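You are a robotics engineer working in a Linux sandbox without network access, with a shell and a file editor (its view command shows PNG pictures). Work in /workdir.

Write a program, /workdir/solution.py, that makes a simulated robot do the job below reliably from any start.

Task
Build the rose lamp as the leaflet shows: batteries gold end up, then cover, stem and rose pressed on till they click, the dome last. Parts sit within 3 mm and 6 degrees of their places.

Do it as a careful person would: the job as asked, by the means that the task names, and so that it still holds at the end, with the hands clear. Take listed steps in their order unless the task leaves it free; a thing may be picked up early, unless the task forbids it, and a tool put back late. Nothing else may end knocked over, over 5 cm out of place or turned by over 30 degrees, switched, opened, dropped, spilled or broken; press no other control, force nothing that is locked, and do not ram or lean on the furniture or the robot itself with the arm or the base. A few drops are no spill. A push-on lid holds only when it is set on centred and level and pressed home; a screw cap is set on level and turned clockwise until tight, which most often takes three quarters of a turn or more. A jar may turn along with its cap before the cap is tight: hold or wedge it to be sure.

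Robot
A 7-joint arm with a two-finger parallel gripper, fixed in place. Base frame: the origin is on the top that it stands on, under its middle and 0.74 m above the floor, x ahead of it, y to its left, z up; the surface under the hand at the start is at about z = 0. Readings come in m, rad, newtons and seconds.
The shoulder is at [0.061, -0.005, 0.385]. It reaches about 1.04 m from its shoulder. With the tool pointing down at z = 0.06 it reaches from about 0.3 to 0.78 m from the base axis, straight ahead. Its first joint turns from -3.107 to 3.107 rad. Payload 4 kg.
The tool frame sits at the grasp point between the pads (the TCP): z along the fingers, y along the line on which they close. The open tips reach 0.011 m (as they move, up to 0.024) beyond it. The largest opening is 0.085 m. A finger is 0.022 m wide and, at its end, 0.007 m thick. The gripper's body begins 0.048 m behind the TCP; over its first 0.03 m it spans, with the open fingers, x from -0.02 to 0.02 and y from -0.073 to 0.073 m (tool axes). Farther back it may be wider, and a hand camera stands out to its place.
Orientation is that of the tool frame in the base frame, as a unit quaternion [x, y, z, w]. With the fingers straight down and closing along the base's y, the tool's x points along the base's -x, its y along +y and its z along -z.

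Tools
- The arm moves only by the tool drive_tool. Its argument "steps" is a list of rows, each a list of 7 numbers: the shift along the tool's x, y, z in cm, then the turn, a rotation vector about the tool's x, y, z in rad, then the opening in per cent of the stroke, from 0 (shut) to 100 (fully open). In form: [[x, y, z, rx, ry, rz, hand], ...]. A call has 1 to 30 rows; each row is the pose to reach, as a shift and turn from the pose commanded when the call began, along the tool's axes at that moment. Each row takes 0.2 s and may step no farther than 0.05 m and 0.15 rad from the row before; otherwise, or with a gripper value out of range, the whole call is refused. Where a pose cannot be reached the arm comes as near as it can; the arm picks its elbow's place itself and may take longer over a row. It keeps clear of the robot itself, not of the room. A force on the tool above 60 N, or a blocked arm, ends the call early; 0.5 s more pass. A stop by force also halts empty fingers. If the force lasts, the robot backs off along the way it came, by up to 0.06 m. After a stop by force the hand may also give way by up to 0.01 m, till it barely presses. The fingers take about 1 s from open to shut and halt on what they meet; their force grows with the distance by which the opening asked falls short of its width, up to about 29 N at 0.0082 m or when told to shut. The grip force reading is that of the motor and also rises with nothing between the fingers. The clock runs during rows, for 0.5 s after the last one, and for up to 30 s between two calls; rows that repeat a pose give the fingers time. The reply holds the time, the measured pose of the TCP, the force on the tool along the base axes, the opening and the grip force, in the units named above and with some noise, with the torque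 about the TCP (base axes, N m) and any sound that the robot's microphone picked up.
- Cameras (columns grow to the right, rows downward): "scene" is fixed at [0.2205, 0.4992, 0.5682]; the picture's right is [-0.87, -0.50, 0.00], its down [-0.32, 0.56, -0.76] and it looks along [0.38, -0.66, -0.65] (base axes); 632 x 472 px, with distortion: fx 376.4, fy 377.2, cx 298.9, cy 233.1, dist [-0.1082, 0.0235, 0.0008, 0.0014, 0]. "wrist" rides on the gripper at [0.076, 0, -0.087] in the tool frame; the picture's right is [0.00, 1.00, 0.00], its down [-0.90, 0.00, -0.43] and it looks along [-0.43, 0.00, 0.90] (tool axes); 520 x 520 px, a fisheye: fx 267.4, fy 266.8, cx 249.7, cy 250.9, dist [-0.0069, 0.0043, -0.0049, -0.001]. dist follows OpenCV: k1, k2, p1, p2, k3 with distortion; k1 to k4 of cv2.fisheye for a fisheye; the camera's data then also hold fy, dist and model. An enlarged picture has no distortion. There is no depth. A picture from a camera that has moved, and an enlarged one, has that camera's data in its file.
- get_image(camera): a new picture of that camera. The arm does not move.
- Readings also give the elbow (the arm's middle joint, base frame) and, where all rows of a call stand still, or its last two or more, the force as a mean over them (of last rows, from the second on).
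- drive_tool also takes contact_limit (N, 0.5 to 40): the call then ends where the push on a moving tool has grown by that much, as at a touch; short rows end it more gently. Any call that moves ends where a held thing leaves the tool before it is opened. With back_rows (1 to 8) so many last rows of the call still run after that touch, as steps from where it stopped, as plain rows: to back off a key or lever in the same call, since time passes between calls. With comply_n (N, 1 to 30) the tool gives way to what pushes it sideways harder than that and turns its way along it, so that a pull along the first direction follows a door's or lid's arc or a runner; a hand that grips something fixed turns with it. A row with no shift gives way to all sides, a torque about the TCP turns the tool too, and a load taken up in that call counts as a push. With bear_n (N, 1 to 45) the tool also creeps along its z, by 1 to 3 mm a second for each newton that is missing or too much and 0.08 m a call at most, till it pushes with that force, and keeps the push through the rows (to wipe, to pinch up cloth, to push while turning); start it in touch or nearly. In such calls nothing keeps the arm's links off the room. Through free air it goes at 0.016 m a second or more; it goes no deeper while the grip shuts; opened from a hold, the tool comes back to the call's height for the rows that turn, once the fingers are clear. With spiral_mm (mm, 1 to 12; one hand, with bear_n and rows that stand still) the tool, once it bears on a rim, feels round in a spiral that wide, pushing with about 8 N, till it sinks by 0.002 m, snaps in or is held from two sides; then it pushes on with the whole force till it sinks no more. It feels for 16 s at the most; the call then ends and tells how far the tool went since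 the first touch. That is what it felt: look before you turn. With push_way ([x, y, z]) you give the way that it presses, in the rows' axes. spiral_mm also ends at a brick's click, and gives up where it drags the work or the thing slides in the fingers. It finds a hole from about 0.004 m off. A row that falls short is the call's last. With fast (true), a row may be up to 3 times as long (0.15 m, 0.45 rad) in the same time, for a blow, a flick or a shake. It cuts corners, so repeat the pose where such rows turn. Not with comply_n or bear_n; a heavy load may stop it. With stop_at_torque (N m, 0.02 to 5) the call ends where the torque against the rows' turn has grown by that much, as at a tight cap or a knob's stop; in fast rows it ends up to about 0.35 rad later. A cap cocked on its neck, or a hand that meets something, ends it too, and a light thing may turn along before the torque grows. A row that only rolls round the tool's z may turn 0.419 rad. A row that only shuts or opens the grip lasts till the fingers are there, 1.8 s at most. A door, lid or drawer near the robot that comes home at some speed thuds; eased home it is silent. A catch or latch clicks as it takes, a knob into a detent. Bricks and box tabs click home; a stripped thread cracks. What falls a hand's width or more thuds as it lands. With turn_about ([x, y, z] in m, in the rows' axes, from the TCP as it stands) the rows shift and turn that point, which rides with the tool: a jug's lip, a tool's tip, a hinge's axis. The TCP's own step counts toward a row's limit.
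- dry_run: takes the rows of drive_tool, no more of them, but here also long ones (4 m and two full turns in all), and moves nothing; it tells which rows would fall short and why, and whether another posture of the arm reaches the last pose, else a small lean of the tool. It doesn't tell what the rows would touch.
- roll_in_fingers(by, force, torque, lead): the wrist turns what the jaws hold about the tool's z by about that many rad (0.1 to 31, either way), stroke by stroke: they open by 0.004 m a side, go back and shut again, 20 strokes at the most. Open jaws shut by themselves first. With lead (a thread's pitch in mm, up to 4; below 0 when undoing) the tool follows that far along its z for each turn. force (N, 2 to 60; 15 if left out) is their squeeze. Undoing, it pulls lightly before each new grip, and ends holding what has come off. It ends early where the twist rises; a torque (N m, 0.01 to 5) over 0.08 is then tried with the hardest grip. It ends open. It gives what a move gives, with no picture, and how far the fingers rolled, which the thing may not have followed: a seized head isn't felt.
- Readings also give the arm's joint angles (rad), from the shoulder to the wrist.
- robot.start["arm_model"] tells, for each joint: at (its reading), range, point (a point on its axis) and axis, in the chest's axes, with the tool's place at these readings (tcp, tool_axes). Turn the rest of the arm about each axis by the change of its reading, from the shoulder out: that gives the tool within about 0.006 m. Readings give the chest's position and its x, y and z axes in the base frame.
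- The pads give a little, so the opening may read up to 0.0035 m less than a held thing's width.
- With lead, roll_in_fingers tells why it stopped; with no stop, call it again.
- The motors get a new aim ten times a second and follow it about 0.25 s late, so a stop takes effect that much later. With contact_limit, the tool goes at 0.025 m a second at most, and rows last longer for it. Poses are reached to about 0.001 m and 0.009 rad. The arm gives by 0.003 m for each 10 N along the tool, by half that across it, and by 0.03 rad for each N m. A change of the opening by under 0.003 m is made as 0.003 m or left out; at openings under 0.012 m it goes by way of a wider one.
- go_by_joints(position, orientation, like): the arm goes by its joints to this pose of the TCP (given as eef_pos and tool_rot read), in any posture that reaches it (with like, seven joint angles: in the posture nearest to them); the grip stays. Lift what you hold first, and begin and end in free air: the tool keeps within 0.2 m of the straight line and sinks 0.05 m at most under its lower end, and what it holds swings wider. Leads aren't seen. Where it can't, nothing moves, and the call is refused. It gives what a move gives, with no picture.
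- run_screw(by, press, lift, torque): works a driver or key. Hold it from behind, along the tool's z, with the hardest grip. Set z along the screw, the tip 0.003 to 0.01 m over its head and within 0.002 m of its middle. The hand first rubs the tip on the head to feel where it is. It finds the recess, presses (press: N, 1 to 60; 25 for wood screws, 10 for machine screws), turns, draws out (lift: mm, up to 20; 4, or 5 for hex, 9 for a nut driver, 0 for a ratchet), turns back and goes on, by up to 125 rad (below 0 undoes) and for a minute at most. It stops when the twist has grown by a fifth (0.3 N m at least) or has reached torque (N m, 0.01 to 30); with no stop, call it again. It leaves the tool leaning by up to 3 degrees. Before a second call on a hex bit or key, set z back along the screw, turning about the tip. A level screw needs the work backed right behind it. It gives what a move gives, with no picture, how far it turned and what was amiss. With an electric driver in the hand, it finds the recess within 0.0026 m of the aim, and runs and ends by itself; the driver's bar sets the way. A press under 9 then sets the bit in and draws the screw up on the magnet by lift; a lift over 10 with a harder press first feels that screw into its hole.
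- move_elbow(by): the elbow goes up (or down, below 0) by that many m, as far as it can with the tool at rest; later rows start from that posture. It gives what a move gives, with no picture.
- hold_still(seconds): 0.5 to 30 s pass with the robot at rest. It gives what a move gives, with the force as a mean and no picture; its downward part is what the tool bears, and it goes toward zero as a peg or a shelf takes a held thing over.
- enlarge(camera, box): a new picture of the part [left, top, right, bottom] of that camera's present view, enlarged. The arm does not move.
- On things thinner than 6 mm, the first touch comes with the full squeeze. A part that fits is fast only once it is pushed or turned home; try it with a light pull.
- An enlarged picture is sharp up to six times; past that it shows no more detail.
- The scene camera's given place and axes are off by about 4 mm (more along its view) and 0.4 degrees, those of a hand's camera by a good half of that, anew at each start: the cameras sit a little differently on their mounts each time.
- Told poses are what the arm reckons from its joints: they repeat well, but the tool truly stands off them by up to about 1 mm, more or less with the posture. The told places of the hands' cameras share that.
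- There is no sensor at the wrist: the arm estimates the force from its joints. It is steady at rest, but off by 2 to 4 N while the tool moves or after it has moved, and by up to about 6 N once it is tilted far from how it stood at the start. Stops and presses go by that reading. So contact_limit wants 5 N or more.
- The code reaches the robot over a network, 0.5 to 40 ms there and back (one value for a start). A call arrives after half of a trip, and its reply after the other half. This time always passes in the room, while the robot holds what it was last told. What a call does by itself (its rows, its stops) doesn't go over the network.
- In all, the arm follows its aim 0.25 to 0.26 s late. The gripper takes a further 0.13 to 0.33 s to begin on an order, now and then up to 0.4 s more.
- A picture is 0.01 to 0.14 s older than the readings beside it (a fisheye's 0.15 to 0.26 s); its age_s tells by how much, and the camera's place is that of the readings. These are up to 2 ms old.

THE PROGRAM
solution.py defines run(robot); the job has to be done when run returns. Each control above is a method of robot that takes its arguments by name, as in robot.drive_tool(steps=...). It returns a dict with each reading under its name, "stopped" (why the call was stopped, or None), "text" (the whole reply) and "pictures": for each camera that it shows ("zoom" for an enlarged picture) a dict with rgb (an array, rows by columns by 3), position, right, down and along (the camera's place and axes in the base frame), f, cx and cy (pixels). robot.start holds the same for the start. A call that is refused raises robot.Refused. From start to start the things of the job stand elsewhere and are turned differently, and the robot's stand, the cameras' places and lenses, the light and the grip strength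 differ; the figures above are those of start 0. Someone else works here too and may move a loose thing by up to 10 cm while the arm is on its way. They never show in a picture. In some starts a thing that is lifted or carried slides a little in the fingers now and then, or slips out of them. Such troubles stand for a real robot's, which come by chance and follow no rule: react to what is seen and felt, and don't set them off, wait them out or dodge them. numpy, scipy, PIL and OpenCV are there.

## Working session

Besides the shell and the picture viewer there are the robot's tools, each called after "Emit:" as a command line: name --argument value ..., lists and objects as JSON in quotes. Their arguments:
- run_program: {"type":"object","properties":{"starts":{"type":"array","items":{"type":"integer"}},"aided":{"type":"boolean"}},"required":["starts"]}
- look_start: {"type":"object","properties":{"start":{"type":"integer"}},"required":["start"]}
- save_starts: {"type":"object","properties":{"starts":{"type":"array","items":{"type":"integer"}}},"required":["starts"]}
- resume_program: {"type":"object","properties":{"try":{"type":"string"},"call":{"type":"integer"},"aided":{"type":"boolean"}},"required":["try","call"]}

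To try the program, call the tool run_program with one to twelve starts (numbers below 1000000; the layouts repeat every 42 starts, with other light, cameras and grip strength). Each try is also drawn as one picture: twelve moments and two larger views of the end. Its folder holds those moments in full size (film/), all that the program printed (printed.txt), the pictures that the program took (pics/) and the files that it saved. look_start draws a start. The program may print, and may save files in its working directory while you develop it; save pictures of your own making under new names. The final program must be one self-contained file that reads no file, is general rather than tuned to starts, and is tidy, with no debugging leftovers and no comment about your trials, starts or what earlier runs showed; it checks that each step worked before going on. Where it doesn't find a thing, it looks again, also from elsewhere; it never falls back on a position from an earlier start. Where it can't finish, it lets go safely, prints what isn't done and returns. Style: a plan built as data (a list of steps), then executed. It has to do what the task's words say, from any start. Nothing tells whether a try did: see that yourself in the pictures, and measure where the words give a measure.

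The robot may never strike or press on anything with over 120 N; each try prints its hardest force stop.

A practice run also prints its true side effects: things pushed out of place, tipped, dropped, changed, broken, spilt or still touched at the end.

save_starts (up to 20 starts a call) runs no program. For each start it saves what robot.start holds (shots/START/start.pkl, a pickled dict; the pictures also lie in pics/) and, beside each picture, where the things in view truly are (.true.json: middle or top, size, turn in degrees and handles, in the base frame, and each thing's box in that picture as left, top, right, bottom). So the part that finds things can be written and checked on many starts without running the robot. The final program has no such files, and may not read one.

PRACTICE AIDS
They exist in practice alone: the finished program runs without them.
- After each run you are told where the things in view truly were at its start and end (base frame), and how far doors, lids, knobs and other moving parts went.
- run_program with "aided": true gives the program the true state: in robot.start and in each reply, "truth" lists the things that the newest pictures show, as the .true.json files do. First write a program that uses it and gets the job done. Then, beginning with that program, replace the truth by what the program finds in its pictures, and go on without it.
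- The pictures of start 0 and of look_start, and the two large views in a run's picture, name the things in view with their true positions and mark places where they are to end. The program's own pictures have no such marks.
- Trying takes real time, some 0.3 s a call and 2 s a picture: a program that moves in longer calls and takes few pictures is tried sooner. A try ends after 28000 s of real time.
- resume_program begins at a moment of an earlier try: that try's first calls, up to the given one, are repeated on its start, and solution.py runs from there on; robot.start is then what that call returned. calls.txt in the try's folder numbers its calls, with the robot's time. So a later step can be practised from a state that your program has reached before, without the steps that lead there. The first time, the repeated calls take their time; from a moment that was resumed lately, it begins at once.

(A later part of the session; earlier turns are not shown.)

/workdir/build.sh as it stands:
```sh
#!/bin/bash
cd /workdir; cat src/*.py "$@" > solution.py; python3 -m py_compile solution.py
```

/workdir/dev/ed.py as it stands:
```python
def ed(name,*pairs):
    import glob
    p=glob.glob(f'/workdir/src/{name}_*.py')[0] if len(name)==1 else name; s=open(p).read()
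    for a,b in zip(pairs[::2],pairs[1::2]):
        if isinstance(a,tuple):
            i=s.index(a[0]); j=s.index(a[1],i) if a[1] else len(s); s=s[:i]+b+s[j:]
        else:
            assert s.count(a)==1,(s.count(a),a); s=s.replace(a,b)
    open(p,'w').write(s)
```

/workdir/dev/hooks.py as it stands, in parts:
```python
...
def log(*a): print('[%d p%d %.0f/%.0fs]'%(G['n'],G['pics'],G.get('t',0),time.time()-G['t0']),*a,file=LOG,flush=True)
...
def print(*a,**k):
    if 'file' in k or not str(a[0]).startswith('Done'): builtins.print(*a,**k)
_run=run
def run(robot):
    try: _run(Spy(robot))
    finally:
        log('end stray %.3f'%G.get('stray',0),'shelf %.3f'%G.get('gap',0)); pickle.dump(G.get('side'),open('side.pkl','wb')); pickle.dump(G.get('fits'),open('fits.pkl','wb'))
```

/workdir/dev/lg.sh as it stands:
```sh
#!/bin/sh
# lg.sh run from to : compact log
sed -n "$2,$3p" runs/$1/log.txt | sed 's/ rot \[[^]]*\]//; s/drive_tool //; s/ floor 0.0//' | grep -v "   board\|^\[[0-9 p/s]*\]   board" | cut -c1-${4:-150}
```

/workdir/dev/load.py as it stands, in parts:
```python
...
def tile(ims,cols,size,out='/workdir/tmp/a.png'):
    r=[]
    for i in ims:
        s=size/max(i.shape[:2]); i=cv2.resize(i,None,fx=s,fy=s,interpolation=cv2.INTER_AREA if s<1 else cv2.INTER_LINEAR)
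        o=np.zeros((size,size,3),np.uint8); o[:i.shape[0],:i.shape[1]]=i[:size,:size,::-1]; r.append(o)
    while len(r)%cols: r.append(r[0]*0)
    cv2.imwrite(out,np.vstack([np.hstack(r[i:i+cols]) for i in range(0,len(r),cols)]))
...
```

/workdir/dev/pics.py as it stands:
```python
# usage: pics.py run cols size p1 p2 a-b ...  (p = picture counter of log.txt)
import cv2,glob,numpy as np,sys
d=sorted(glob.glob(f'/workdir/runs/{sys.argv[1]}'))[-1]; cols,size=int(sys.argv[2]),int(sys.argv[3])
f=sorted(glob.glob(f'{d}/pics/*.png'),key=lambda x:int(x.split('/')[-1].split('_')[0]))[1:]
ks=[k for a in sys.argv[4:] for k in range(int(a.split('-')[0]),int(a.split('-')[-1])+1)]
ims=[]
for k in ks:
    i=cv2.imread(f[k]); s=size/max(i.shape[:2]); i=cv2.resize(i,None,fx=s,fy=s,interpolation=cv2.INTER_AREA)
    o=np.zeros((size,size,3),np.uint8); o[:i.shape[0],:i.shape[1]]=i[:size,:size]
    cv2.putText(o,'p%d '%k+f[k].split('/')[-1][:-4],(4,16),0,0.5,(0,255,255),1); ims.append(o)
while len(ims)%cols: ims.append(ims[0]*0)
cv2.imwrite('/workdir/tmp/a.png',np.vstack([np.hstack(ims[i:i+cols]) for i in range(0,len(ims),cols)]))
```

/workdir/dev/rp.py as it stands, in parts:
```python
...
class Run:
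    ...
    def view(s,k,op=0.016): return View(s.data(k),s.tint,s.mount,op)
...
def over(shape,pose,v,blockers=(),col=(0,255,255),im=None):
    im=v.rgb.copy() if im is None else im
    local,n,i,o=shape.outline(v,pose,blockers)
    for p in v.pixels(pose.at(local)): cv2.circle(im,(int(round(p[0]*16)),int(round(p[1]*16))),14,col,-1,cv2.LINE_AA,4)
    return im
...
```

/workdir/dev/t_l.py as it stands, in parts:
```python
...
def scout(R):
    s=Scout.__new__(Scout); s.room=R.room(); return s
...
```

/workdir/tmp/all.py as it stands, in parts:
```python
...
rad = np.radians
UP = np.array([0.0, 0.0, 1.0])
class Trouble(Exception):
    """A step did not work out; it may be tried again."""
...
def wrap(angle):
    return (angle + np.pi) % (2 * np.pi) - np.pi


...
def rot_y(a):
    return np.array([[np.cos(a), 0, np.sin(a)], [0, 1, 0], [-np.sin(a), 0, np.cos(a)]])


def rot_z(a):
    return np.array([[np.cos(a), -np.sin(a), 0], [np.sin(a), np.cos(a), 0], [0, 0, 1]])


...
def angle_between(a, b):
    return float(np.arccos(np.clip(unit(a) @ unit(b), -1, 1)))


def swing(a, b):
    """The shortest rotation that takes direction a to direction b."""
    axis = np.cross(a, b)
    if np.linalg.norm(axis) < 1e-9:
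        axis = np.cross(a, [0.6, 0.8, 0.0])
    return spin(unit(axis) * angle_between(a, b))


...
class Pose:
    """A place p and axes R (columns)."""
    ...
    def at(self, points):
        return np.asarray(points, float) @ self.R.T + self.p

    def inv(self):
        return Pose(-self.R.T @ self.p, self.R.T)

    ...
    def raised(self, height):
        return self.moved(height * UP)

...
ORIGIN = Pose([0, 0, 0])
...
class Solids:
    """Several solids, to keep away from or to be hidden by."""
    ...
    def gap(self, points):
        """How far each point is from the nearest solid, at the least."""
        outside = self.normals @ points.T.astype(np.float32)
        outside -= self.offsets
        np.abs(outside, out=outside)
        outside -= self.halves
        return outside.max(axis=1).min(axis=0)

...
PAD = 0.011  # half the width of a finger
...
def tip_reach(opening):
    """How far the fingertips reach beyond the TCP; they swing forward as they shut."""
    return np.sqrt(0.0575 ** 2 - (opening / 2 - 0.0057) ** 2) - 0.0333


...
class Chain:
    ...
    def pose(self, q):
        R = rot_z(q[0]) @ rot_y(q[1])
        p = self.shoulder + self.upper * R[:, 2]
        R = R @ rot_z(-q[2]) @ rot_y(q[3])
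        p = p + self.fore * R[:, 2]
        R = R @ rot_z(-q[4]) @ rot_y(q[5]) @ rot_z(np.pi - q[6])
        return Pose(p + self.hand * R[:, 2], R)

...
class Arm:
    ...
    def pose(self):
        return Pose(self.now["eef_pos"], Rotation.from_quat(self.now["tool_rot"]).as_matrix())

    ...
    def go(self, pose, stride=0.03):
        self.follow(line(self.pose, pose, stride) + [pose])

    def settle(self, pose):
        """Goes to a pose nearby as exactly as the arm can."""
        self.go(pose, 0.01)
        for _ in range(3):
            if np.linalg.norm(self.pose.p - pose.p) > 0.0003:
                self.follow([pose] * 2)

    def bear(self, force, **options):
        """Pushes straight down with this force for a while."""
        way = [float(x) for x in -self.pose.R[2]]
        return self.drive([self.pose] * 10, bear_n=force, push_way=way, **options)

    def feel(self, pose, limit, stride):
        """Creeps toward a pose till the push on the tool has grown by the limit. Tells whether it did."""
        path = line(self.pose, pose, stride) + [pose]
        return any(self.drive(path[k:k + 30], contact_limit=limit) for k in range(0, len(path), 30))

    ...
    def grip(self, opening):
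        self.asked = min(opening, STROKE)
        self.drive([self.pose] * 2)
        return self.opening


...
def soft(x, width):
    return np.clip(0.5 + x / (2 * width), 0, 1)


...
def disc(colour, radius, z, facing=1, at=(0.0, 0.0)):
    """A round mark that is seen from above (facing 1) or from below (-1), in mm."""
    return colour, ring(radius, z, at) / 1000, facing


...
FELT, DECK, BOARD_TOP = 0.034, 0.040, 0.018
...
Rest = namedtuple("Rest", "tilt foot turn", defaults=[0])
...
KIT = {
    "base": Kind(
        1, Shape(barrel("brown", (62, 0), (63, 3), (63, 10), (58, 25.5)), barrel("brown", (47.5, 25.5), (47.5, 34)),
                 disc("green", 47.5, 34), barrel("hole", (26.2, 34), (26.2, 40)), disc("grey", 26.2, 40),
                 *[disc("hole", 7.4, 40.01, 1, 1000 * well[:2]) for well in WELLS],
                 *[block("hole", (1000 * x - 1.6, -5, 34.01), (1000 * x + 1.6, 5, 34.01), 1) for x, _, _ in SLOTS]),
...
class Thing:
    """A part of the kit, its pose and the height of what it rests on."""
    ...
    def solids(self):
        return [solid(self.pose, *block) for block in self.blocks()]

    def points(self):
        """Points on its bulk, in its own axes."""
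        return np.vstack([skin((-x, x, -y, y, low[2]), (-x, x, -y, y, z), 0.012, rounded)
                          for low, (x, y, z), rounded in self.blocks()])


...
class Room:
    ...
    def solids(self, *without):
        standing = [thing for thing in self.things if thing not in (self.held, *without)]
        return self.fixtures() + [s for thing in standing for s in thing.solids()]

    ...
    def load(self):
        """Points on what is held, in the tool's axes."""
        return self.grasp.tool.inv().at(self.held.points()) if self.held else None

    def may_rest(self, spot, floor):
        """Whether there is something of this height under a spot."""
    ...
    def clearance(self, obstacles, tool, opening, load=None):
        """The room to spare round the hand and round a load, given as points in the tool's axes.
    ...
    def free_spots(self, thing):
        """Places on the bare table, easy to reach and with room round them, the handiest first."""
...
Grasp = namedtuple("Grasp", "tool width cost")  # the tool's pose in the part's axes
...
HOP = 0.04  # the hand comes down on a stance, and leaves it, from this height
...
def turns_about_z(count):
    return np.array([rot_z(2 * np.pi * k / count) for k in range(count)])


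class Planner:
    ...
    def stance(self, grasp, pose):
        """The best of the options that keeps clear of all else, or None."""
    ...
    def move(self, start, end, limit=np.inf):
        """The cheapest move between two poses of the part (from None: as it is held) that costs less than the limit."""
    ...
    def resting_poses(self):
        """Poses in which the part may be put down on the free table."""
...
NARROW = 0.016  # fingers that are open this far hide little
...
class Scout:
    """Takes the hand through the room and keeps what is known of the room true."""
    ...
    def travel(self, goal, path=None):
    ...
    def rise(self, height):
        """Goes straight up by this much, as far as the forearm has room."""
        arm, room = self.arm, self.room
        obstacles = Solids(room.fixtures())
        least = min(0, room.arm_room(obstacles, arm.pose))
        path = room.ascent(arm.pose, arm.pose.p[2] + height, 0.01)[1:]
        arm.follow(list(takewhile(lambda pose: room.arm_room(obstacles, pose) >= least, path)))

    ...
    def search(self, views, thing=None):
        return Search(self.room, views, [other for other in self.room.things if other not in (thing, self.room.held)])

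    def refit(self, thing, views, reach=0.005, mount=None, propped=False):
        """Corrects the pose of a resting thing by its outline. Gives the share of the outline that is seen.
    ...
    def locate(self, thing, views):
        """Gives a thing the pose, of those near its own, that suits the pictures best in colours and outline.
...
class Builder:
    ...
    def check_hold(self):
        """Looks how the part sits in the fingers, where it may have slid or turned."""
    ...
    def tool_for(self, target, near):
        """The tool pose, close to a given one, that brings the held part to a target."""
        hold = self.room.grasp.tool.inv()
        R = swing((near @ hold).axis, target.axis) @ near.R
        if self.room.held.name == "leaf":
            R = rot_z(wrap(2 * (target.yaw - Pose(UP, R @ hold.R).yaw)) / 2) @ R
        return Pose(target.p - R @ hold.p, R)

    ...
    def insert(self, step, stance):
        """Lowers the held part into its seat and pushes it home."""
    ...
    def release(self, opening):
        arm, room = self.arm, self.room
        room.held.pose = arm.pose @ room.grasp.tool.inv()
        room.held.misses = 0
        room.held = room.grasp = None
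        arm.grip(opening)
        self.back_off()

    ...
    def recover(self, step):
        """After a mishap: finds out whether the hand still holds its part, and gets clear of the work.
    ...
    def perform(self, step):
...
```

```bash
cd /workdir && n=$(grep -n "DROPPED leaf" runs/023_start58/log.txt | tail -1| cut -d: -f1); dev/lg.sh 023_start58 $n $((n+75)) 150 | grep -v "measure dome\|found\|   base"
```

```text
[636 p136 1046/1364s] DROPPED leaf at [628.1 342.7 169.9]
[636 p136 1046/1364s] TROUBLE dropped
[665 p144 1089/1422s]   measure leaf True18 share 0.33 err[-3.4 -0.6 -7.5] tilt 2/0 yaw 35/-143.0 
[665 p144 1089/1422s]   pick leaf w2 c0.2 lean 19 roll 2 ease 0.72 op 18 to [450.8 133.3  22. ]
[677 p145 1113/1433s]   picked: last look share 0.25 moved [0. 0. 0.] op 1.9 g 23.8
[677 p145 1113/1433s]   insert c0.1 lean 20 roll -0 ease 0.80 op 18
[680 p146 1118/1438s]    hold share 0.40 best 0.40 moved [ 0.2 -0.5  0. ] err[ 0.9  1.5 -8.6] tilt 0/0 yaw -44/136.0
[680 p146 1118/1438s]    DRIFT leaf [-4.4  0.  -7.1] 0
[685 p148 1122/1445s]    hold share 0.16 best 0.18 moved [-0.2 -0.   0. ] err[ 0.9  0.8 -7.6] tilt 0/0 yaw -44/136.0
[685 p148 1122/1445s]    DRIFT leaf [-3.7 -0.4 -6.5] 0
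[692 p149 1131/1451s]       {'contact_limit': 9} p [454.8 136.1 104.5] F [1.1, -0.5, -0.3] op 1.9  touch 
[693 p149 1134/1453s]       {'bear_n': 9} p [455.1 136.2 104.4] F [0.1, -0.8, 10.4] op 1.9  
[694 p149 1136/1455s]       {'bear_n': 12} p [455.3 136.3 104.3] F [0.2, -0.7, 11.9] op 1.9  
[694 p149 1136/1455s]   inserted False left [0.4 0.3 4.3] F [0.2, -0.7, 11.9]
[708 p152 1158/1479s]   seated inf inf inf shares 0.01 0.01 err[ 56.4 -52.3   0.3] tilt 1/0 yaw -44/136.0
[726 p157 1182/1512s]   seated inf inf inf shares 0.01 0.02 err[ 56.  -49.8   0.3] tilt 2/0 yaw -45/136.0
[726 p157 1182/1512s] TROUBLE the leaf does not sit right
[739 p161 1202/1540s]   measure leaf False34 share 0.03 err[ 56.4 -49.8   0.3] tilt 2/0 yaw -45/136.0 
[769 p167 1243/1584s]   measure leaf True share 0.31 err[ 0.8 -2.4 -6.9] tilt 93/106 yaw 177/-176.0 
[769 p167 1243/1600s]   pick leaf w40 c0.9 lean 3 roll -1 ease 0.31 op 47 to [292.  498.8   2. ]
[796 p168 1287/1619s]   picked: last look share 0.26 moved [0.  0.1 0. ] op 40.0 g 29.4
[796 p168 1287/1627s]   put down c0.1 lean 0 roll 0 ease 0.61 op 56 [292.  498.8   2. ] [0.5 0.9 0. ]
[801 p169 1298/1635s]    hold share 0.24 best 0.34 moved [-0.5  0.1 -1.5] err[-2.2  0.6 -5.9] tilt 90/103 yaw 60/64.0
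[801 p169 1298/1635s]    DRIFT leaf [ 0.1  1.8 -7.1] -13
[803 p169 1308/1640s]       {'contact_limit': 5} p [248.1 523.8  22.6] F [-0.1, -0.2, -1.6] op 40.0  touch 
[841 p178 1374/1697s]   measure leaf True share 0.76 err[ 0.1  0.2 -0. ] tilt 90/91 yaw 155/155.0 
[847 p180 1384/1710s]   measure leaf True share 0.65 err[-0.1  0.3 -0. ] tilt 90/91 yaw 155/155.0 
[847 p180 1384/1719s]   pick leaf w40 c0.1 lean 0 roll 0 ease 0.49 op 56 to [352.  438.8   2. ]
[859 p181 1407/1726s] TROUBLE the fingers did not shut on the leaf
[883 p187 1447/1755s]   measure leaf True share 0.50 err[-0.3  0.7 -0. ] tilt 90/91 yaw 157/158.0 
[883 p187 1447/1760s]   pick leaf w40 c0.1 lean 0 roll 0 ease 0.47 op 56 to [352.  438.8   2. ]
[893 p188 1466/1768s]       {} p [248.5 520.   26.5] F [-0.4, 1.0, -1.6] op 0.0  the held thing left the tool 
[893 p188 1466/1768s] TROUBLE the part slipped out of the fingers
[923 p195 1517/1802s]   measure leaf True share 0.64 err[ 0.1  0.6 -0. ] tilt 90/91 yaw 161/161.0 
[923 p195 1517/1812s]   pick leaf w40 c0.1 lean 0 roll 0 ease 0.46 op 56 to [352.  438.8   2. ]
[934 p196 1542/1820s] TROUBLE the fingers did not shut on the leaf
[965 p203 1593/1855s]   measure leaf True share 0.58 err[-0.5  0.5 -0. ] tilt 90/91 yaw 166/167.0 
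[965 p203 1593/1860s]   pick leaf w40 c0.1 lean 0 roll 0 ease 0.44 op 56 to [352.  438.8   2. ]
[976 p204 1618/1869s] TROUBLE the fingers did not shut on the leaf
[1008 p211 1672/1906s]   measure leaf True share 0.57 err[-0.3  1.  -0. ] tilt 90/91 yaw 169/170.0 
[1008 p211 1672/1911s]   pick leaf w40 c0.1 lean 0 roll 0 ease 0.41 op 56 to [352.  438.8   2. ]
[1019 p212 1697/1920s] TROUBLE the fingers did not shut on the leaf
[1050 p219 1748/1955s]   measure leaf True share 0.43 err[ 0.1  0.8 -0. ] tilt 90/91 yaw 173/173.0 
[1050 p219 1748/1959s]   pick leaf w40 c0.1 lean 0 roll 0 ease 0.40 op 56 to [352.  438.8   2. ]
[1063 p220 1775/1968s] TROUBLE the fingers did not shut on the leaf
[1090 p227 1817/2000s]   measure leaf True share 0.53 err[-0.4  0.4 -0. ] tilt 90/91 yaw 179/180.0 
[1090 p227 1817/2004s]   pick leaf w40 c0.1 lean 0 roll 0 ease 0.38 op 56 to [352.  438.8   2. ]
[1100 p228 1838/2012s]   picked: last look share 0.57 moved [-0. -0. -0.] op 39.2 g 28.7
[1100 p228 1838/2017s]   put down c0.1 lean 0 roll 0 ease 0.54 op 56 [352.  438.8   2. ] [0.5 0.9 0. ]
[1105 p229 1848/2025s]    hold share 0.85 best 0.87 moved [-0.2 -0.3  1.6] err[-0.8  0.7 -0.6] tilt 89/91 yaw 60/27.0
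[1135 p236 1902/2068s]   measure leaf True share 0.71 err[ 0.5  0.2 -0. ] tilt 90/91 yaw 150/151.0 
[1143 p238 1915/2079s]   measure leaf True share 0.70 err[ 0.3  0.5 -0. ] tilt 90/91 yaw 150/151.0 
[1143 p238 1915/2087s]   pick leaf w40 c0.1 lean 0 roll 0 ease 0.41 op 56 to [292.  498.8   2. ]
[1157 p239 1943/2097s]       {} p [308.  464.5  26.3] F [1.4, -0.2, -0.3] op 0.0  the held thing left the tool 
[1157 p239 1943/2097s] TROUBLE the part slipped out of the fingers
[1159 p239 1946/2098s]       {} p [308.  464.5  46.6] F [0.3, -0.2, -3.1] op 0.0  the held thing left the tool 
[1160 p239 1950/2100s] end stray 0.076 shelf 0.102
```

```bash
cd /workdir && python3 dev/pics.py 023_start58 4 400 143-146 149 166-168; cp tmp/a.png tmp/a1.png; n=$(grep -n "DROPPED leaf" runs/023_start53/log.txt | tail -1| cut -d: -f1); dev/lg.sh 023_start53 $n $((n+9)) 150;  n=$(grep -n "DROPPED stem" runs/023_start60/log.txt | tail -1| cut -d: -f1); dev/lg.sh 023_start60 $n $((n+60)) 150 | grep "stem\|TROU" | head -30; for s in 17 65 46 49 53 66 68; do grep -A3 "pick leaf w40" runs/023_start$s/log.txt | grep "pick leaf\|insert\|put down" | cut -c1-110; done
```

```text
[632 p139 972/1219s] DROPPED leaf at [383.4 117.5 168.9]
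[632 p139 972/1219s] TROUBLE dropped
[656 p146 1003/1249s]   found 7 ['leaf[363 110  16]'] missing []
[672 p150 1027/1274s]   measure leaf True share 0.56 err[-3.9  1.7 -6.5] tilt 90/77 yaw -121/167.0 
[672 p150 1027/1276s] TROUBLE the leaf can't be got at
[691 p155 1056/1310s]   measure leaf True share 0.67 err[-0.8  0.9 -0.5] tilt 80/77 yaw -116/167.0 
[691 p155 1056/1310s] TROUBLE the leaf can't be got at
[372 p85 586/742s] DROPPED stem at [272.5 442.5 117.2]
[372 p85 586/742s] TROUBLE dropped
[395 p92 616/791s]   found 7 ['stem[265 439   6]'] missing []
[403 p94 631/831s]   measure stem True share 0.15 err[ -5.6  -3.2 -16. ] tilt 90/0 yaw 28/-45.0 
[403 p94 631/1003s] TROUBLE the stem can't be got at
[422 p99 691/1061s]   measure stem False share 0.10 err[ -5.4  -4.5 -16. ] tilt 90/0 yaw 16/-45.0 
[442 p105 723/1083s]   measure stem False share 0.00 err[348.9 360.5 -16. ] tilt 90/0 yaw -145/-45.0 
[442 p105 723/1083s]   found 7 [] missing ['stem']
[451 p108 737/1097s]   measure stem False share 0.10 err[ -3.7  -5.5 -16. ] tilt 90/0 yaw -146/-45.0 
[451 p108 737/1097s]   found 1 [] missing ['stem']
[484 p117 781/1135s]   found 16 [] missing ['stem']
[495 p120 799/1151s]   measure stem False share 0.11 err[  1.4  -7.  -16. ] tilt 90/0 yaw 116/-45.0 
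[495 p120 799/1151s]   found 1 [] missing ['stem']
[552 p139 857/1206s]   found 16 ['stem[266 439   6]'] missing []
[560 p141 872/1219s]   measure stem False share 0.07 err[  1.   -5.5 -16. ] tilt 90/0 yaw 120/-45.0 
[560 p141 872/1219s] TROUBLE a part is no longer where it was
[592 p150 917/1255s]   measure stem False share 0.00 err[407.1 351.8 -16. ] tilt 90/0 yaw 30/-45.0 
[592 p150 917/1255s]   found 7 [] missing ['stem']
[601 p153 931/1273s]   measure stem True share 0.13 err[ -0.2  -7.2 -16. ] tilt 90/0 yaw 99/-45.0 
[601 p153 931/1273s]   found 1 ['stem[271 434   6]'] missing []
[609 p155 943/1288s]   measure stem True share 0.13 err[ -0.2  -7.2 -16. ] tilt 90/0 yaw 96/-45.0 
[609 p155 943/1365s] TROUBLE the stem can't be got at
[628 p160 995/1414s]   measure stem True share 0.14 err[  2.1  -6.7 -16. ] tilt 90/0 yaw 107/-45.0 
[628 p160 995/1561s] TROUBLE the stem can't be got at
[646 p165 1053/1601s]   measure stem False share 0.10 err[  1.6  -7.1 -16. ] tilt 90/0 yaw 116/-45.0 
[646 p165 1053/1601s] TROUBLE a part is no longer where it was
[671 p172 1086/1632s]   measure stem False share 0.74 err[359.6 351.2 -16. ] tilt 90/0 yaw 30/-45.0 
[671 p172 1086/1632s]   found 7 [] missing ['stem']
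[672 p173 1086/1633s]   found 1 [] missing ['stem']
[711 p184 1149/1683s]   measure stem False share 0.00 err[340.5 350.  -16. ] tilt 90/0 yaw -129/-45.0 
```

```bash
cd /workdir && python3 dev/pics.py 023_start53 2 400 149-150; cp tmp/a.png tmp/a2.png; python3 dev/pics.py 023_start60 2 400 93-94; python3 -c "
import cv2,numpy as np
r=lambda x:cv2.imread('tmp/'+x)
cv2.imwrite('tmp/a.png',np.vstack([r('a1.png'),np.hstack([r('a2.png'),r('a.png')])]))"; for s in 17 65 46 49 53 58 66 68; do echo $s; grep -A14 "DROPPED leaf" runs/023_start$s/log.txt | grep "pick leaf\|insert \|put down\|measure leaf" | cut -c1-120; done
```

```text
17
[725 p151 1127/1341s]   measure leaf True floor 0.018 share 0.51 err[ 0.2 -0.4 -0.3] tilt 72/72 yaw 84/174.0 
[725 p151 1127/1341s]   pick leaf w2 c0.2 lean 22 roll -0 ease 0.46 op 18 to [250.5 372.7  22. ]
[736 p152 1146/1351s]   insert c1.0 lean 50 roll -0 ease 0.23 op 18
65
[716 p167 1189/1622s]   measure leaf True floor 0.018 share 0.60 err[0.4 0.  0. ] tilt 0/0 yaw 45/-134.0 
[716 p167 1189/1622s]   pick leaf w2 c0.2 lean 20 roll 0 ease 0.71 op 18 to [434.8  -8.9  22. ]
[725 p168 1205/1630s]   insert c0.2 lean 20 roll -0 ease 0.63 op 18
[822 p192 1356/1752s]   measure leaf True floor 0.018 share 0.64 err[0.5 0.1 0. ] tilt 0/0 yaw 43/-136.0 
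[822 p192 1356/1753s]   pick leaf w2 c0.2 lean 20 roll -0 ease 0.63 op 18 to [493.7  39.4  22. ]
[832 p193 1377/1762s]   insert c0.2 lean 20 roll -0 ease 0.74 op 18
46
[562 p129 939/1311s]   measure leaf True floor 0.018 share 0.62 err[-0.9 -0.3 -0.3] tilt 72/72 yaw -156/114.0 
[562 p129 939/1311s]   pick leaf w2 c0.6 lean 42 roll -0 ease 0.51 op 18 to [394.3 -74.   22. ]
[579 p130 968/1324s]   insert c0.4 lean 30 roll 0 ease 0.29 op 18
49
[571 p129 937/1209s]   measure leaf True floor 0.018 share 0.69 err[ 0.2  0.1 -0.3] tilt 12/13 yaw 89/-91.0 
[571 p129 937/1209s]   pick leaf w2 c0.4 lean 12 roll 7 ease 0.54 op 18 to [179.3 290.6  22. ]
[582 p130 955/1219s]   insert c0.2 lean 20 roll -0 ease 0.59 op 18
53
[525 p125 829/1119s]   measure leaf True floor 0.018 share 0.65 err[-0.1  0.3  0. ] tilt 0/0 yaw 45/-135.0 
[525 p125 829/1119s]   pick leaf w2 c0.2 lean 20 roll -0 ease 0.75 op 18 to [278.2  73.6  22. ]
[536 p126 846/1128s]   insert c0.2 lean 20 roll -0 ease 0.30 op 18
[672 p150 1027/1274s]   measure leaf True floor 0.0 share 0.56 err[-3.9  1.7 -6.5] tilt 90/77 yaw -121/167.0 
[691 p155 1056/1310s]   measure leaf True floor 0.0 share 0.67 err[-0.8  0.9 -0.5] tilt 80/77 yaw -116/167.0 
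[709 p160 1084/1338s]   measure leaf True floor 0.0 share 0.69 err[-0.9  0.7 -0.5] tilt 80/77 yaw -117/167.0 
[727 p165 1111/1366s]   measure leaf True floor 0.0 share 0.61 err[-0.8  0.8 -0.5] tilt 80/77 yaw -117/167.0 
58
[561 p121 928/1269s]   measure leaf True floor 0.018 share 0.75 err[-0.5  0.7  0. ] tilt 0/0 yaw 46/-134.0 
[561 p121 928/1270s]   pick leaf w2 c0.2 lean 20 roll -0 ease 0.71 op 18 to [396.9 185.8  22. ]
[573 p122 952/1282s]   insert c0.2 lean 20 roll -0 ease 0.77 op 18
[665 p144 1089/1422s]   measure leaf True floor 0.018 share 0.33 err[-3.4 -0.6 -7.5] tilt 2/0 yaw 35/-143.0 
[665 p144 1089/1422s]   pick leaf w2 c0.2 lean 19 roll 2 ease 0.72 op 18 to [450.8 133.3  22. ]
[677 p145 1113/1433s]   insert c0.1 lean 20 roll -0 ease 0.80 op 18
66
[570 p120 913/1183s]   measure leaf True floor 0.018 share 0.78 err[ 0.1 -0.  -0. ] tilt 0/0 yaw -1/179.0 
[570 p120 913/1183s]   pick leaf w2 c0.2 lean 20 roll 0 ease 0.71 op 18 to [461.3 -39.4  22. ]
[579 p121 932/1192s]   insert c0.2 lean 20 roll -0 ease 0.76 op 18
[683 p145 1105/1346s]   measure leaf True floor 0.0 share 0.62 err[-0.4 -0.3 -0.3] tilt 93/93 yaw -140/130.0 
[683 p145 1105/1353s]   pick leaf w2 c0.2 lean 8 roll 2 ease 0.39 op 18 to [597.1  50.3   4.6]
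[696 p146 1126/1367s]   put down c0.3 lean 28 roll -0 ease 0.88 op 18 [597.1  50.3   4.6] [-0.5  0.8  0.3]
[725 p153 1174/1429s]   measure leaf True floor 0.0 share 0.54 err[ 0.1  0.1 -0.3] tilt 72/72 yaw 120/30.0 
[725 p153 1174/1429s]   pick leaf w2 c0.4 lean 32 roll 0 ease 0.53 op 18 to [413.  -96.5  22. ]
[735 p154 1193/1438s]   insert c0.5 lean 40 roll -0 ease 0.69 op 18
68
[565 p127 903/1144s]   measure leaf True floor 0.018 share 0.57 err[ 0.6  0.2 -0.3] tilt 72/72 yaw 115/-155.0 
[565 p127 903/1144s]   pick leaf w2 c0.4 lean 32 roll 0 ease 0.70 op 18 to [406.7  62.3  22. ]
[573 p128 918/1151s]   insert c0.5 lean 40 roll 0 ease 0.76 op 18
```

View /workdir/tmp/a.png

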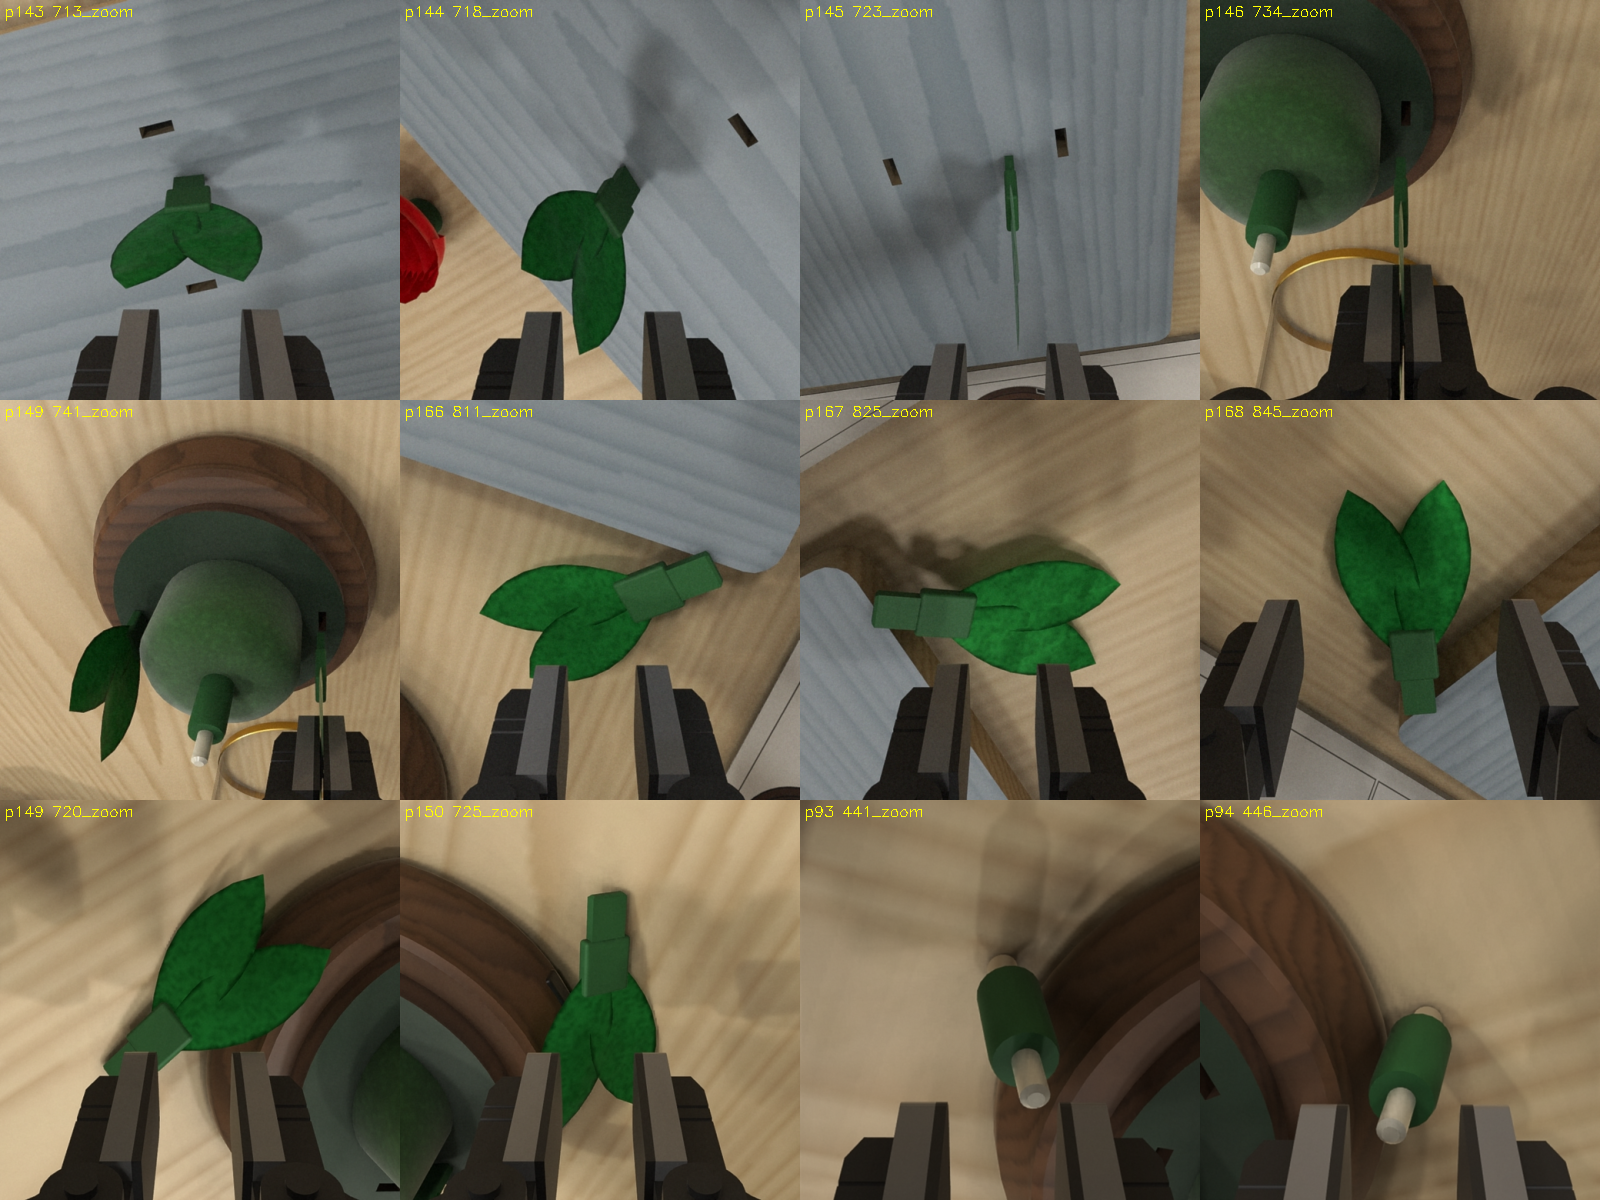

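```bash
cd /workdir && cat > tmp/e.py <<'EOF'
import sys; sys.path.insert(0,'/workdir/dev')
from ed import ed
ed('c','''    "board": lambda''','''    "dark": lambda a, b, v: soft(0.4 - v, 0.1) * soft(0.17 - np.abs(a), 0.06),
    "board": lambda''')
ed('e',
'''# rests:   each way that it can rest: the tilt, the height of its foot and the turn about its own axis
''','''# rests:   each way that it can rest: the tilt, the height of its foot, the turn about its own axis
#          and whether it is steady enough to be put down so
''',
'''Rest = namedtuple("Rest", "tilt foot turn", defaults=[0])''','''Rest = namedtuple("Rest", "tilt foot turn steady", defaults=[0, True])''',
'''# the axis) is the closing line's; None closes on the two ends.
Grip = namedtuple("Grip", "width span window depth turn", defaults=[0])''',
'''# the axis) is the closing line's; None closes on the two ends. The fingers lean by `pitch` at least.
Grip = namedtuple("Grip", "width span window depth turn pitch", defaults=[0, 0])''',
'''(14, 36.3)), disc("gold", 5.4, 36.4)),
        ("green", "gold"), 18,''','''(14, 36.3)),
                 disc("gold", 5.4, 36.4), disc("dark", 26.8, -0.01, -1)),
        ("green", "gold", "dark"), 18,''',
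'''        [Rest(90, 2), Rest(72, 4.6, 90)], {BOARD_TOP: 12, FELT: 12},
        [Grip(2, (52, 62), (52, 200), 20, 90), Grip(40, (44, 56), (25, 200), 1.7)]),''',
'''        [Rest(90, 2), Rest(72, 4.6, 90), Rest(0, 0, steady=False)], {BOARD_TOP: 12, FELT: 12},
        [Grip(2, (52, 62), (52, 200), 20, 90), Grip(40, (44, 56), (25, 200), 1.7),
         Grip(14, (13, 22), (-9, 22), 1.7, pitch=70)]),''',
'''(2.5, 33, 44)], [Rest(90, 6)], {BOARD_TOP: 11},''','''(2.5, 33, 44)],
        [Rest(90, 6), Rest(0, 0, steady=False), Rest(180, 44, steady=False)], {BOARD_TOP: 11},''')
ed('f','''            for tilt, foot, turn in kind.rests + [Rest(0, -kind.sockets[floor])] if floor in kind.sockets else kind.rests:
''','''            sunk = [Rest(0, -kind.sockets[floor])] if floor in kind.sockets else []
            for tilt, foot, turn, _ in kind.rests + sunk:
''')
ed('g','''        self.dead_ends = []''','''        self.slots = []  # the poses on the board in which leaves have stood
        self.dead_ends = []''')
ed('h','''        for pitch in rad(np.arange(-170, 181, 10)):''','''        for pitch in rad([pitch for pitch in range(-170, 181, 10) if abs(pitch) >= grip.pitch]):''',
('''    def resting_poses''','''    def next_move'''),
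'''    def resting_poses(self):
        """Poses in which the part may be put down: on the free table or, for a leaf, back in the board."""
        room, thing = self.room, self.thing
        poses = [room.board @ slot for slot in room.slots if thing.name == "leaf"]
        others = Solids([s for other in room.things if other is not thing for s in other.solids()])
        poses = [pose for pose in poses if others.gap(pose.at(thing.points())).min() > 0.003]
        for spot, (tilt, foot, turn, steady) in product(room.free_spots(thing), thing.kind.rests):
            for yaw in np.arange(steady * (12 if tilt % 180 else 1)) * np.pi / 6:
                R = rot_z(yaw) @ rot_y(rad(tilt)) @ rot_z(rad(turn))
                poses.append(Pose(spot + foot / 1000 * UP - R[:, 2] * [1, 1, 0] * thing.length / 2, R))
        return poses

''')
ed('i','''            if score > 0.55 and share > 0.4:
                room.board = pose
''','''            if score > 0.55 and share > 0.4:
                room.board = pose if pose.R[0] @ room.board.R[0] > 0 else pose @ Pose(ORIGIN.p, rot_z(np.pi))
''')
ed('j',
'''        scout.travel(move.stance.tool.raised(HOP))
        arm.grip''','''        over = [move.stance.tool.raised(HOP + more) for more in (0.0, 0.02, 0.04)]
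        scout.travel(next((pose for pose in over if self.is_clear(pose, 0.004)), over[-1]))
        arm.grip''',
'''        miss = arm.pose.inv() @ tool
''','''        tips = tool.at([[side * PAD, 0, tip_reach(move.grasp.width)] for side in (-1, 1)])
        if tips[:, 2].min() < thing.floor + 0.001:  # a flat part: the tips have to slide on what it lies on
            arm.feel(tool.raised(-0.005), 5, 0.0005)
            arm.go(arm.pose.raised(tip_reach(move.grasp.width) - tip_reach(move.stance.opening)))
        miss = arm.pose.inv() @ tool
''',
'''        room.held, room.grasp = thing, Grasp(''','''        if thing.name == "leaf" and thing.pose.p[2] < BOARD_TOP - 0.01 < thing.floor:
            room.slots.append(room.board.inv() @ thing.pose)
        room.held, room.grasp = thing, Grasp(''',
'''    def pick(self, thing, move):''','''    def is_clear(self, tool, gap):
        """Whether the hand, with its load or else with narrowed fingers, has this much room at a pose."""
        room = self.room
        return room.clearance(Solids(room.solids()), tool, self.arm.opening if room.held else NARROW, room.load()) > gap

    def pick(self, thing, move):''',
'''        R = swing((near @ hold).axis, target.axis) @ near.R
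        if self.room.held.name == "leaf":
            R = rot_z(wrap(2 * (target.yaw - Pose(UP, R @ hold.R).yaw)) / 2) @ R
''','''        if self.room.held.name == "leaf":
            R = max(target.R @ turns_about_z(2) @ hold.R.T, key=lambda axes: np.sum(axes * near.R))
        else:
            R = swing((near @ hold).axis, target.axis) @ near.R
''',
('''        arm, room = self.arm, self.room
        if room.clearance(Solids(room.solids()), arm.pose''','''    def press_down'''),
'''        for height in (HOP, 0.02, 0.02):
            if not self.is_clear(self.arm.pose, 0.012):
                self.scout.rise(height)
        if self.room.held is None:
            self.arm.asked = NARROW

    def put_down(self, move):
        arm, thing = self.arm, self.room.held
        floor = BOARD_TOP * self.room.may_rest(move.end.p, BOARD_TOP)
        self.scout.travel(move.stance.tool.raised(HOP))
        self.check_hold()
        tool = self.tool_for(move.end, move.stance.tool)
        arm.settle(tool.raised(0.016))
        arm.feel(tool.raised(-0.002), 5, 0.0007)
        if floor and arm.pose.p[2] > tool.p[2] + 0.006:
            arm.bear(6, spiral_mm=4)
        self.release(move.stance.opening)
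        thing.pose, thing.floor, thing.views = move.end, floor, []

''',
('''    def perform(self''','''                placed = '''),
'''    def perform(self, step):
        room = self.room
        room.dead_ends, mishap = [], False
        for _ in range(20):
            if self.arm.knocks > 3:
                raise Trouble("something is in the arm's way")
            if self.scout.searches > 2:
                raise Trouble("the %s is not to be found" % " and the ".join(filter(room.missing, KIT)))
            try:
                if mishap:
                    self.recover(step)
                    mishap = False
''',
'''                print("%s: %s" % (step.title, trouble))
                self.recover(step)
''','''                print("%s: %s" % (step.title, trouble))
                mishap = True
''')
EOF
python3 tmp/e.py; sed -i "s/^hook(Builder,'recover'.*$//" dev/hooks.py; python3 - <<'EOF'
s=open('/workdir/dev/hooks.py').read()
s=s.replace("""    if 'file' in k or not str(a[0]).startswith('Done'): builtins.print(*a,**k)""","""    if 'file' not in k and sys.exc_info()[1]: log('TROUBLE',sys.exc_info()[1])
    if 'file' in k or not (str(a[0]).startswith('Done') or a[0] in G.setdefault('said',[])): builtins.print(*a,**k)
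    if 'file' not in k: G.setdefault('said',[]).append(a[0])""")
open('/workdir/dev/hooks.py','w').write(s)
EOF
./build.sh dev/hooks.py; cat > dev/t_loc.py <<'EOF'
# re-run Scout.locate on the pictures of a measure: run, last picture, count, name
from rp import *
def case(run,k,n,name,show=True):
    R=Run(run); L=open(R.d+'/log.txt').read(); F=pickle.load(open(R.d+'/fits.pkl','rb'))
    f=[x for x in F if x[0]==k and x[1]==[name]]; R.mount[:]=f[-1][8]
    m=re.search(r' p%d [^\n]*measure %s \w+ floor ([\d.]+)[^\n]*err\[([^\]]*)\] tilt \d+/(\d+)'%(k,name),L)
    s=Scout.__new__(Scout); s.room=R.room(); b=[x for x in F if x[0]<=k and x[1]==['base']][-1]
    th=Thing(name,Pose(f[-1][4],f[-1][5]),float(m[1])); true=th.centre-np.array(m[2].split(),float)/1000
    th.pose=Pose(f[0][2],f[0][3]); s.room.things=[Thing('base',Pose(b[4],b[5]))]+([th] if name!='base' else [])
    vs=[R.view(k-j) for j in range(n)]; t0=time.time(); like=s.locate(th,vs); sh=s.refit(th,vs)
    print(run[-7:],k,name,'like %.2f share %.2f'%(like,sh),'floor',th.floor,'err',(1000*(th.centre-true)).round(1),'tilt %.0f/%s'%(np.degrees(angle_between(th.pose.axis,UP)),m[3]),'%.0fs'%(time.time()-t0),flush=True)
    return [over(th.kind.shape,th.pose,v) for v in vs]
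if __name__=='__main__':
    ims=[]
    for a in [('023_start43',96,2,'cover'),('023_start47',80,2,'cover'),('023_start47',94,2,'cover'),('023_start71',84,2,'cover'),('023_start71',92,2,'cover'),('023_start53',150,2,'leaf'),('023_start58',144,2,'leaf'),('023_start58',167,2,'leaf'),('023_start60',94,2,'stem'),('023_start60',99,2,'stem')]: ims+=case(*a)
    tile(ims,5,330)
EOF
cd dev && python3 t_loc.py
```

```text
start43 96 cover like 0.64 share 0.42 floor 0.0 err [ 0.3 -0.5 -0.4] tilt 180/180 2s
start47 80 cover like 0.68 share 0.44 floor 0.0 err [ 0.  -1.1  3.2] tilt 180/180 2s
start47 94 cover like 0.62 share 0.38 floor 0.0 err [-0.3 -1.1 -0.3] tilt 180/180 1s
start71 84 cover like 0.78 share 0.67 floor 0.0 err [ 1.2  0.6 -0.2] tilt 167/168 3s
start71 92 cover like 0.82 share 0.35 floor 0.0 err [ 0.7  0.6 -1. ] tilt 90/93 1s
start53 150 leaf like 0.81 share 0.56 floor 0.0 err [-3.9  1.7 -6.5] tilt 90/77 1s
start58 144 leaf like 0.96 share 0.67 floor 0.018 err [-0.5  1.4 -0. ] tilt 0/0 1s
start58 167 leaf like 0.74 share 0.33 floor 0.0 err [ 0.9 -2.4 -6.9] tilt 93/106 1s
start60 94 stem like 0.96 share 0.74 floor 0.0 err [ 0.2 -0.1  0. ] tilt 0/0 1s
start60 99 stem like 0.97 share 0.84 floor 0.0 err [ 0.1 -0.4  0. ] tilt 0/0 1s
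```

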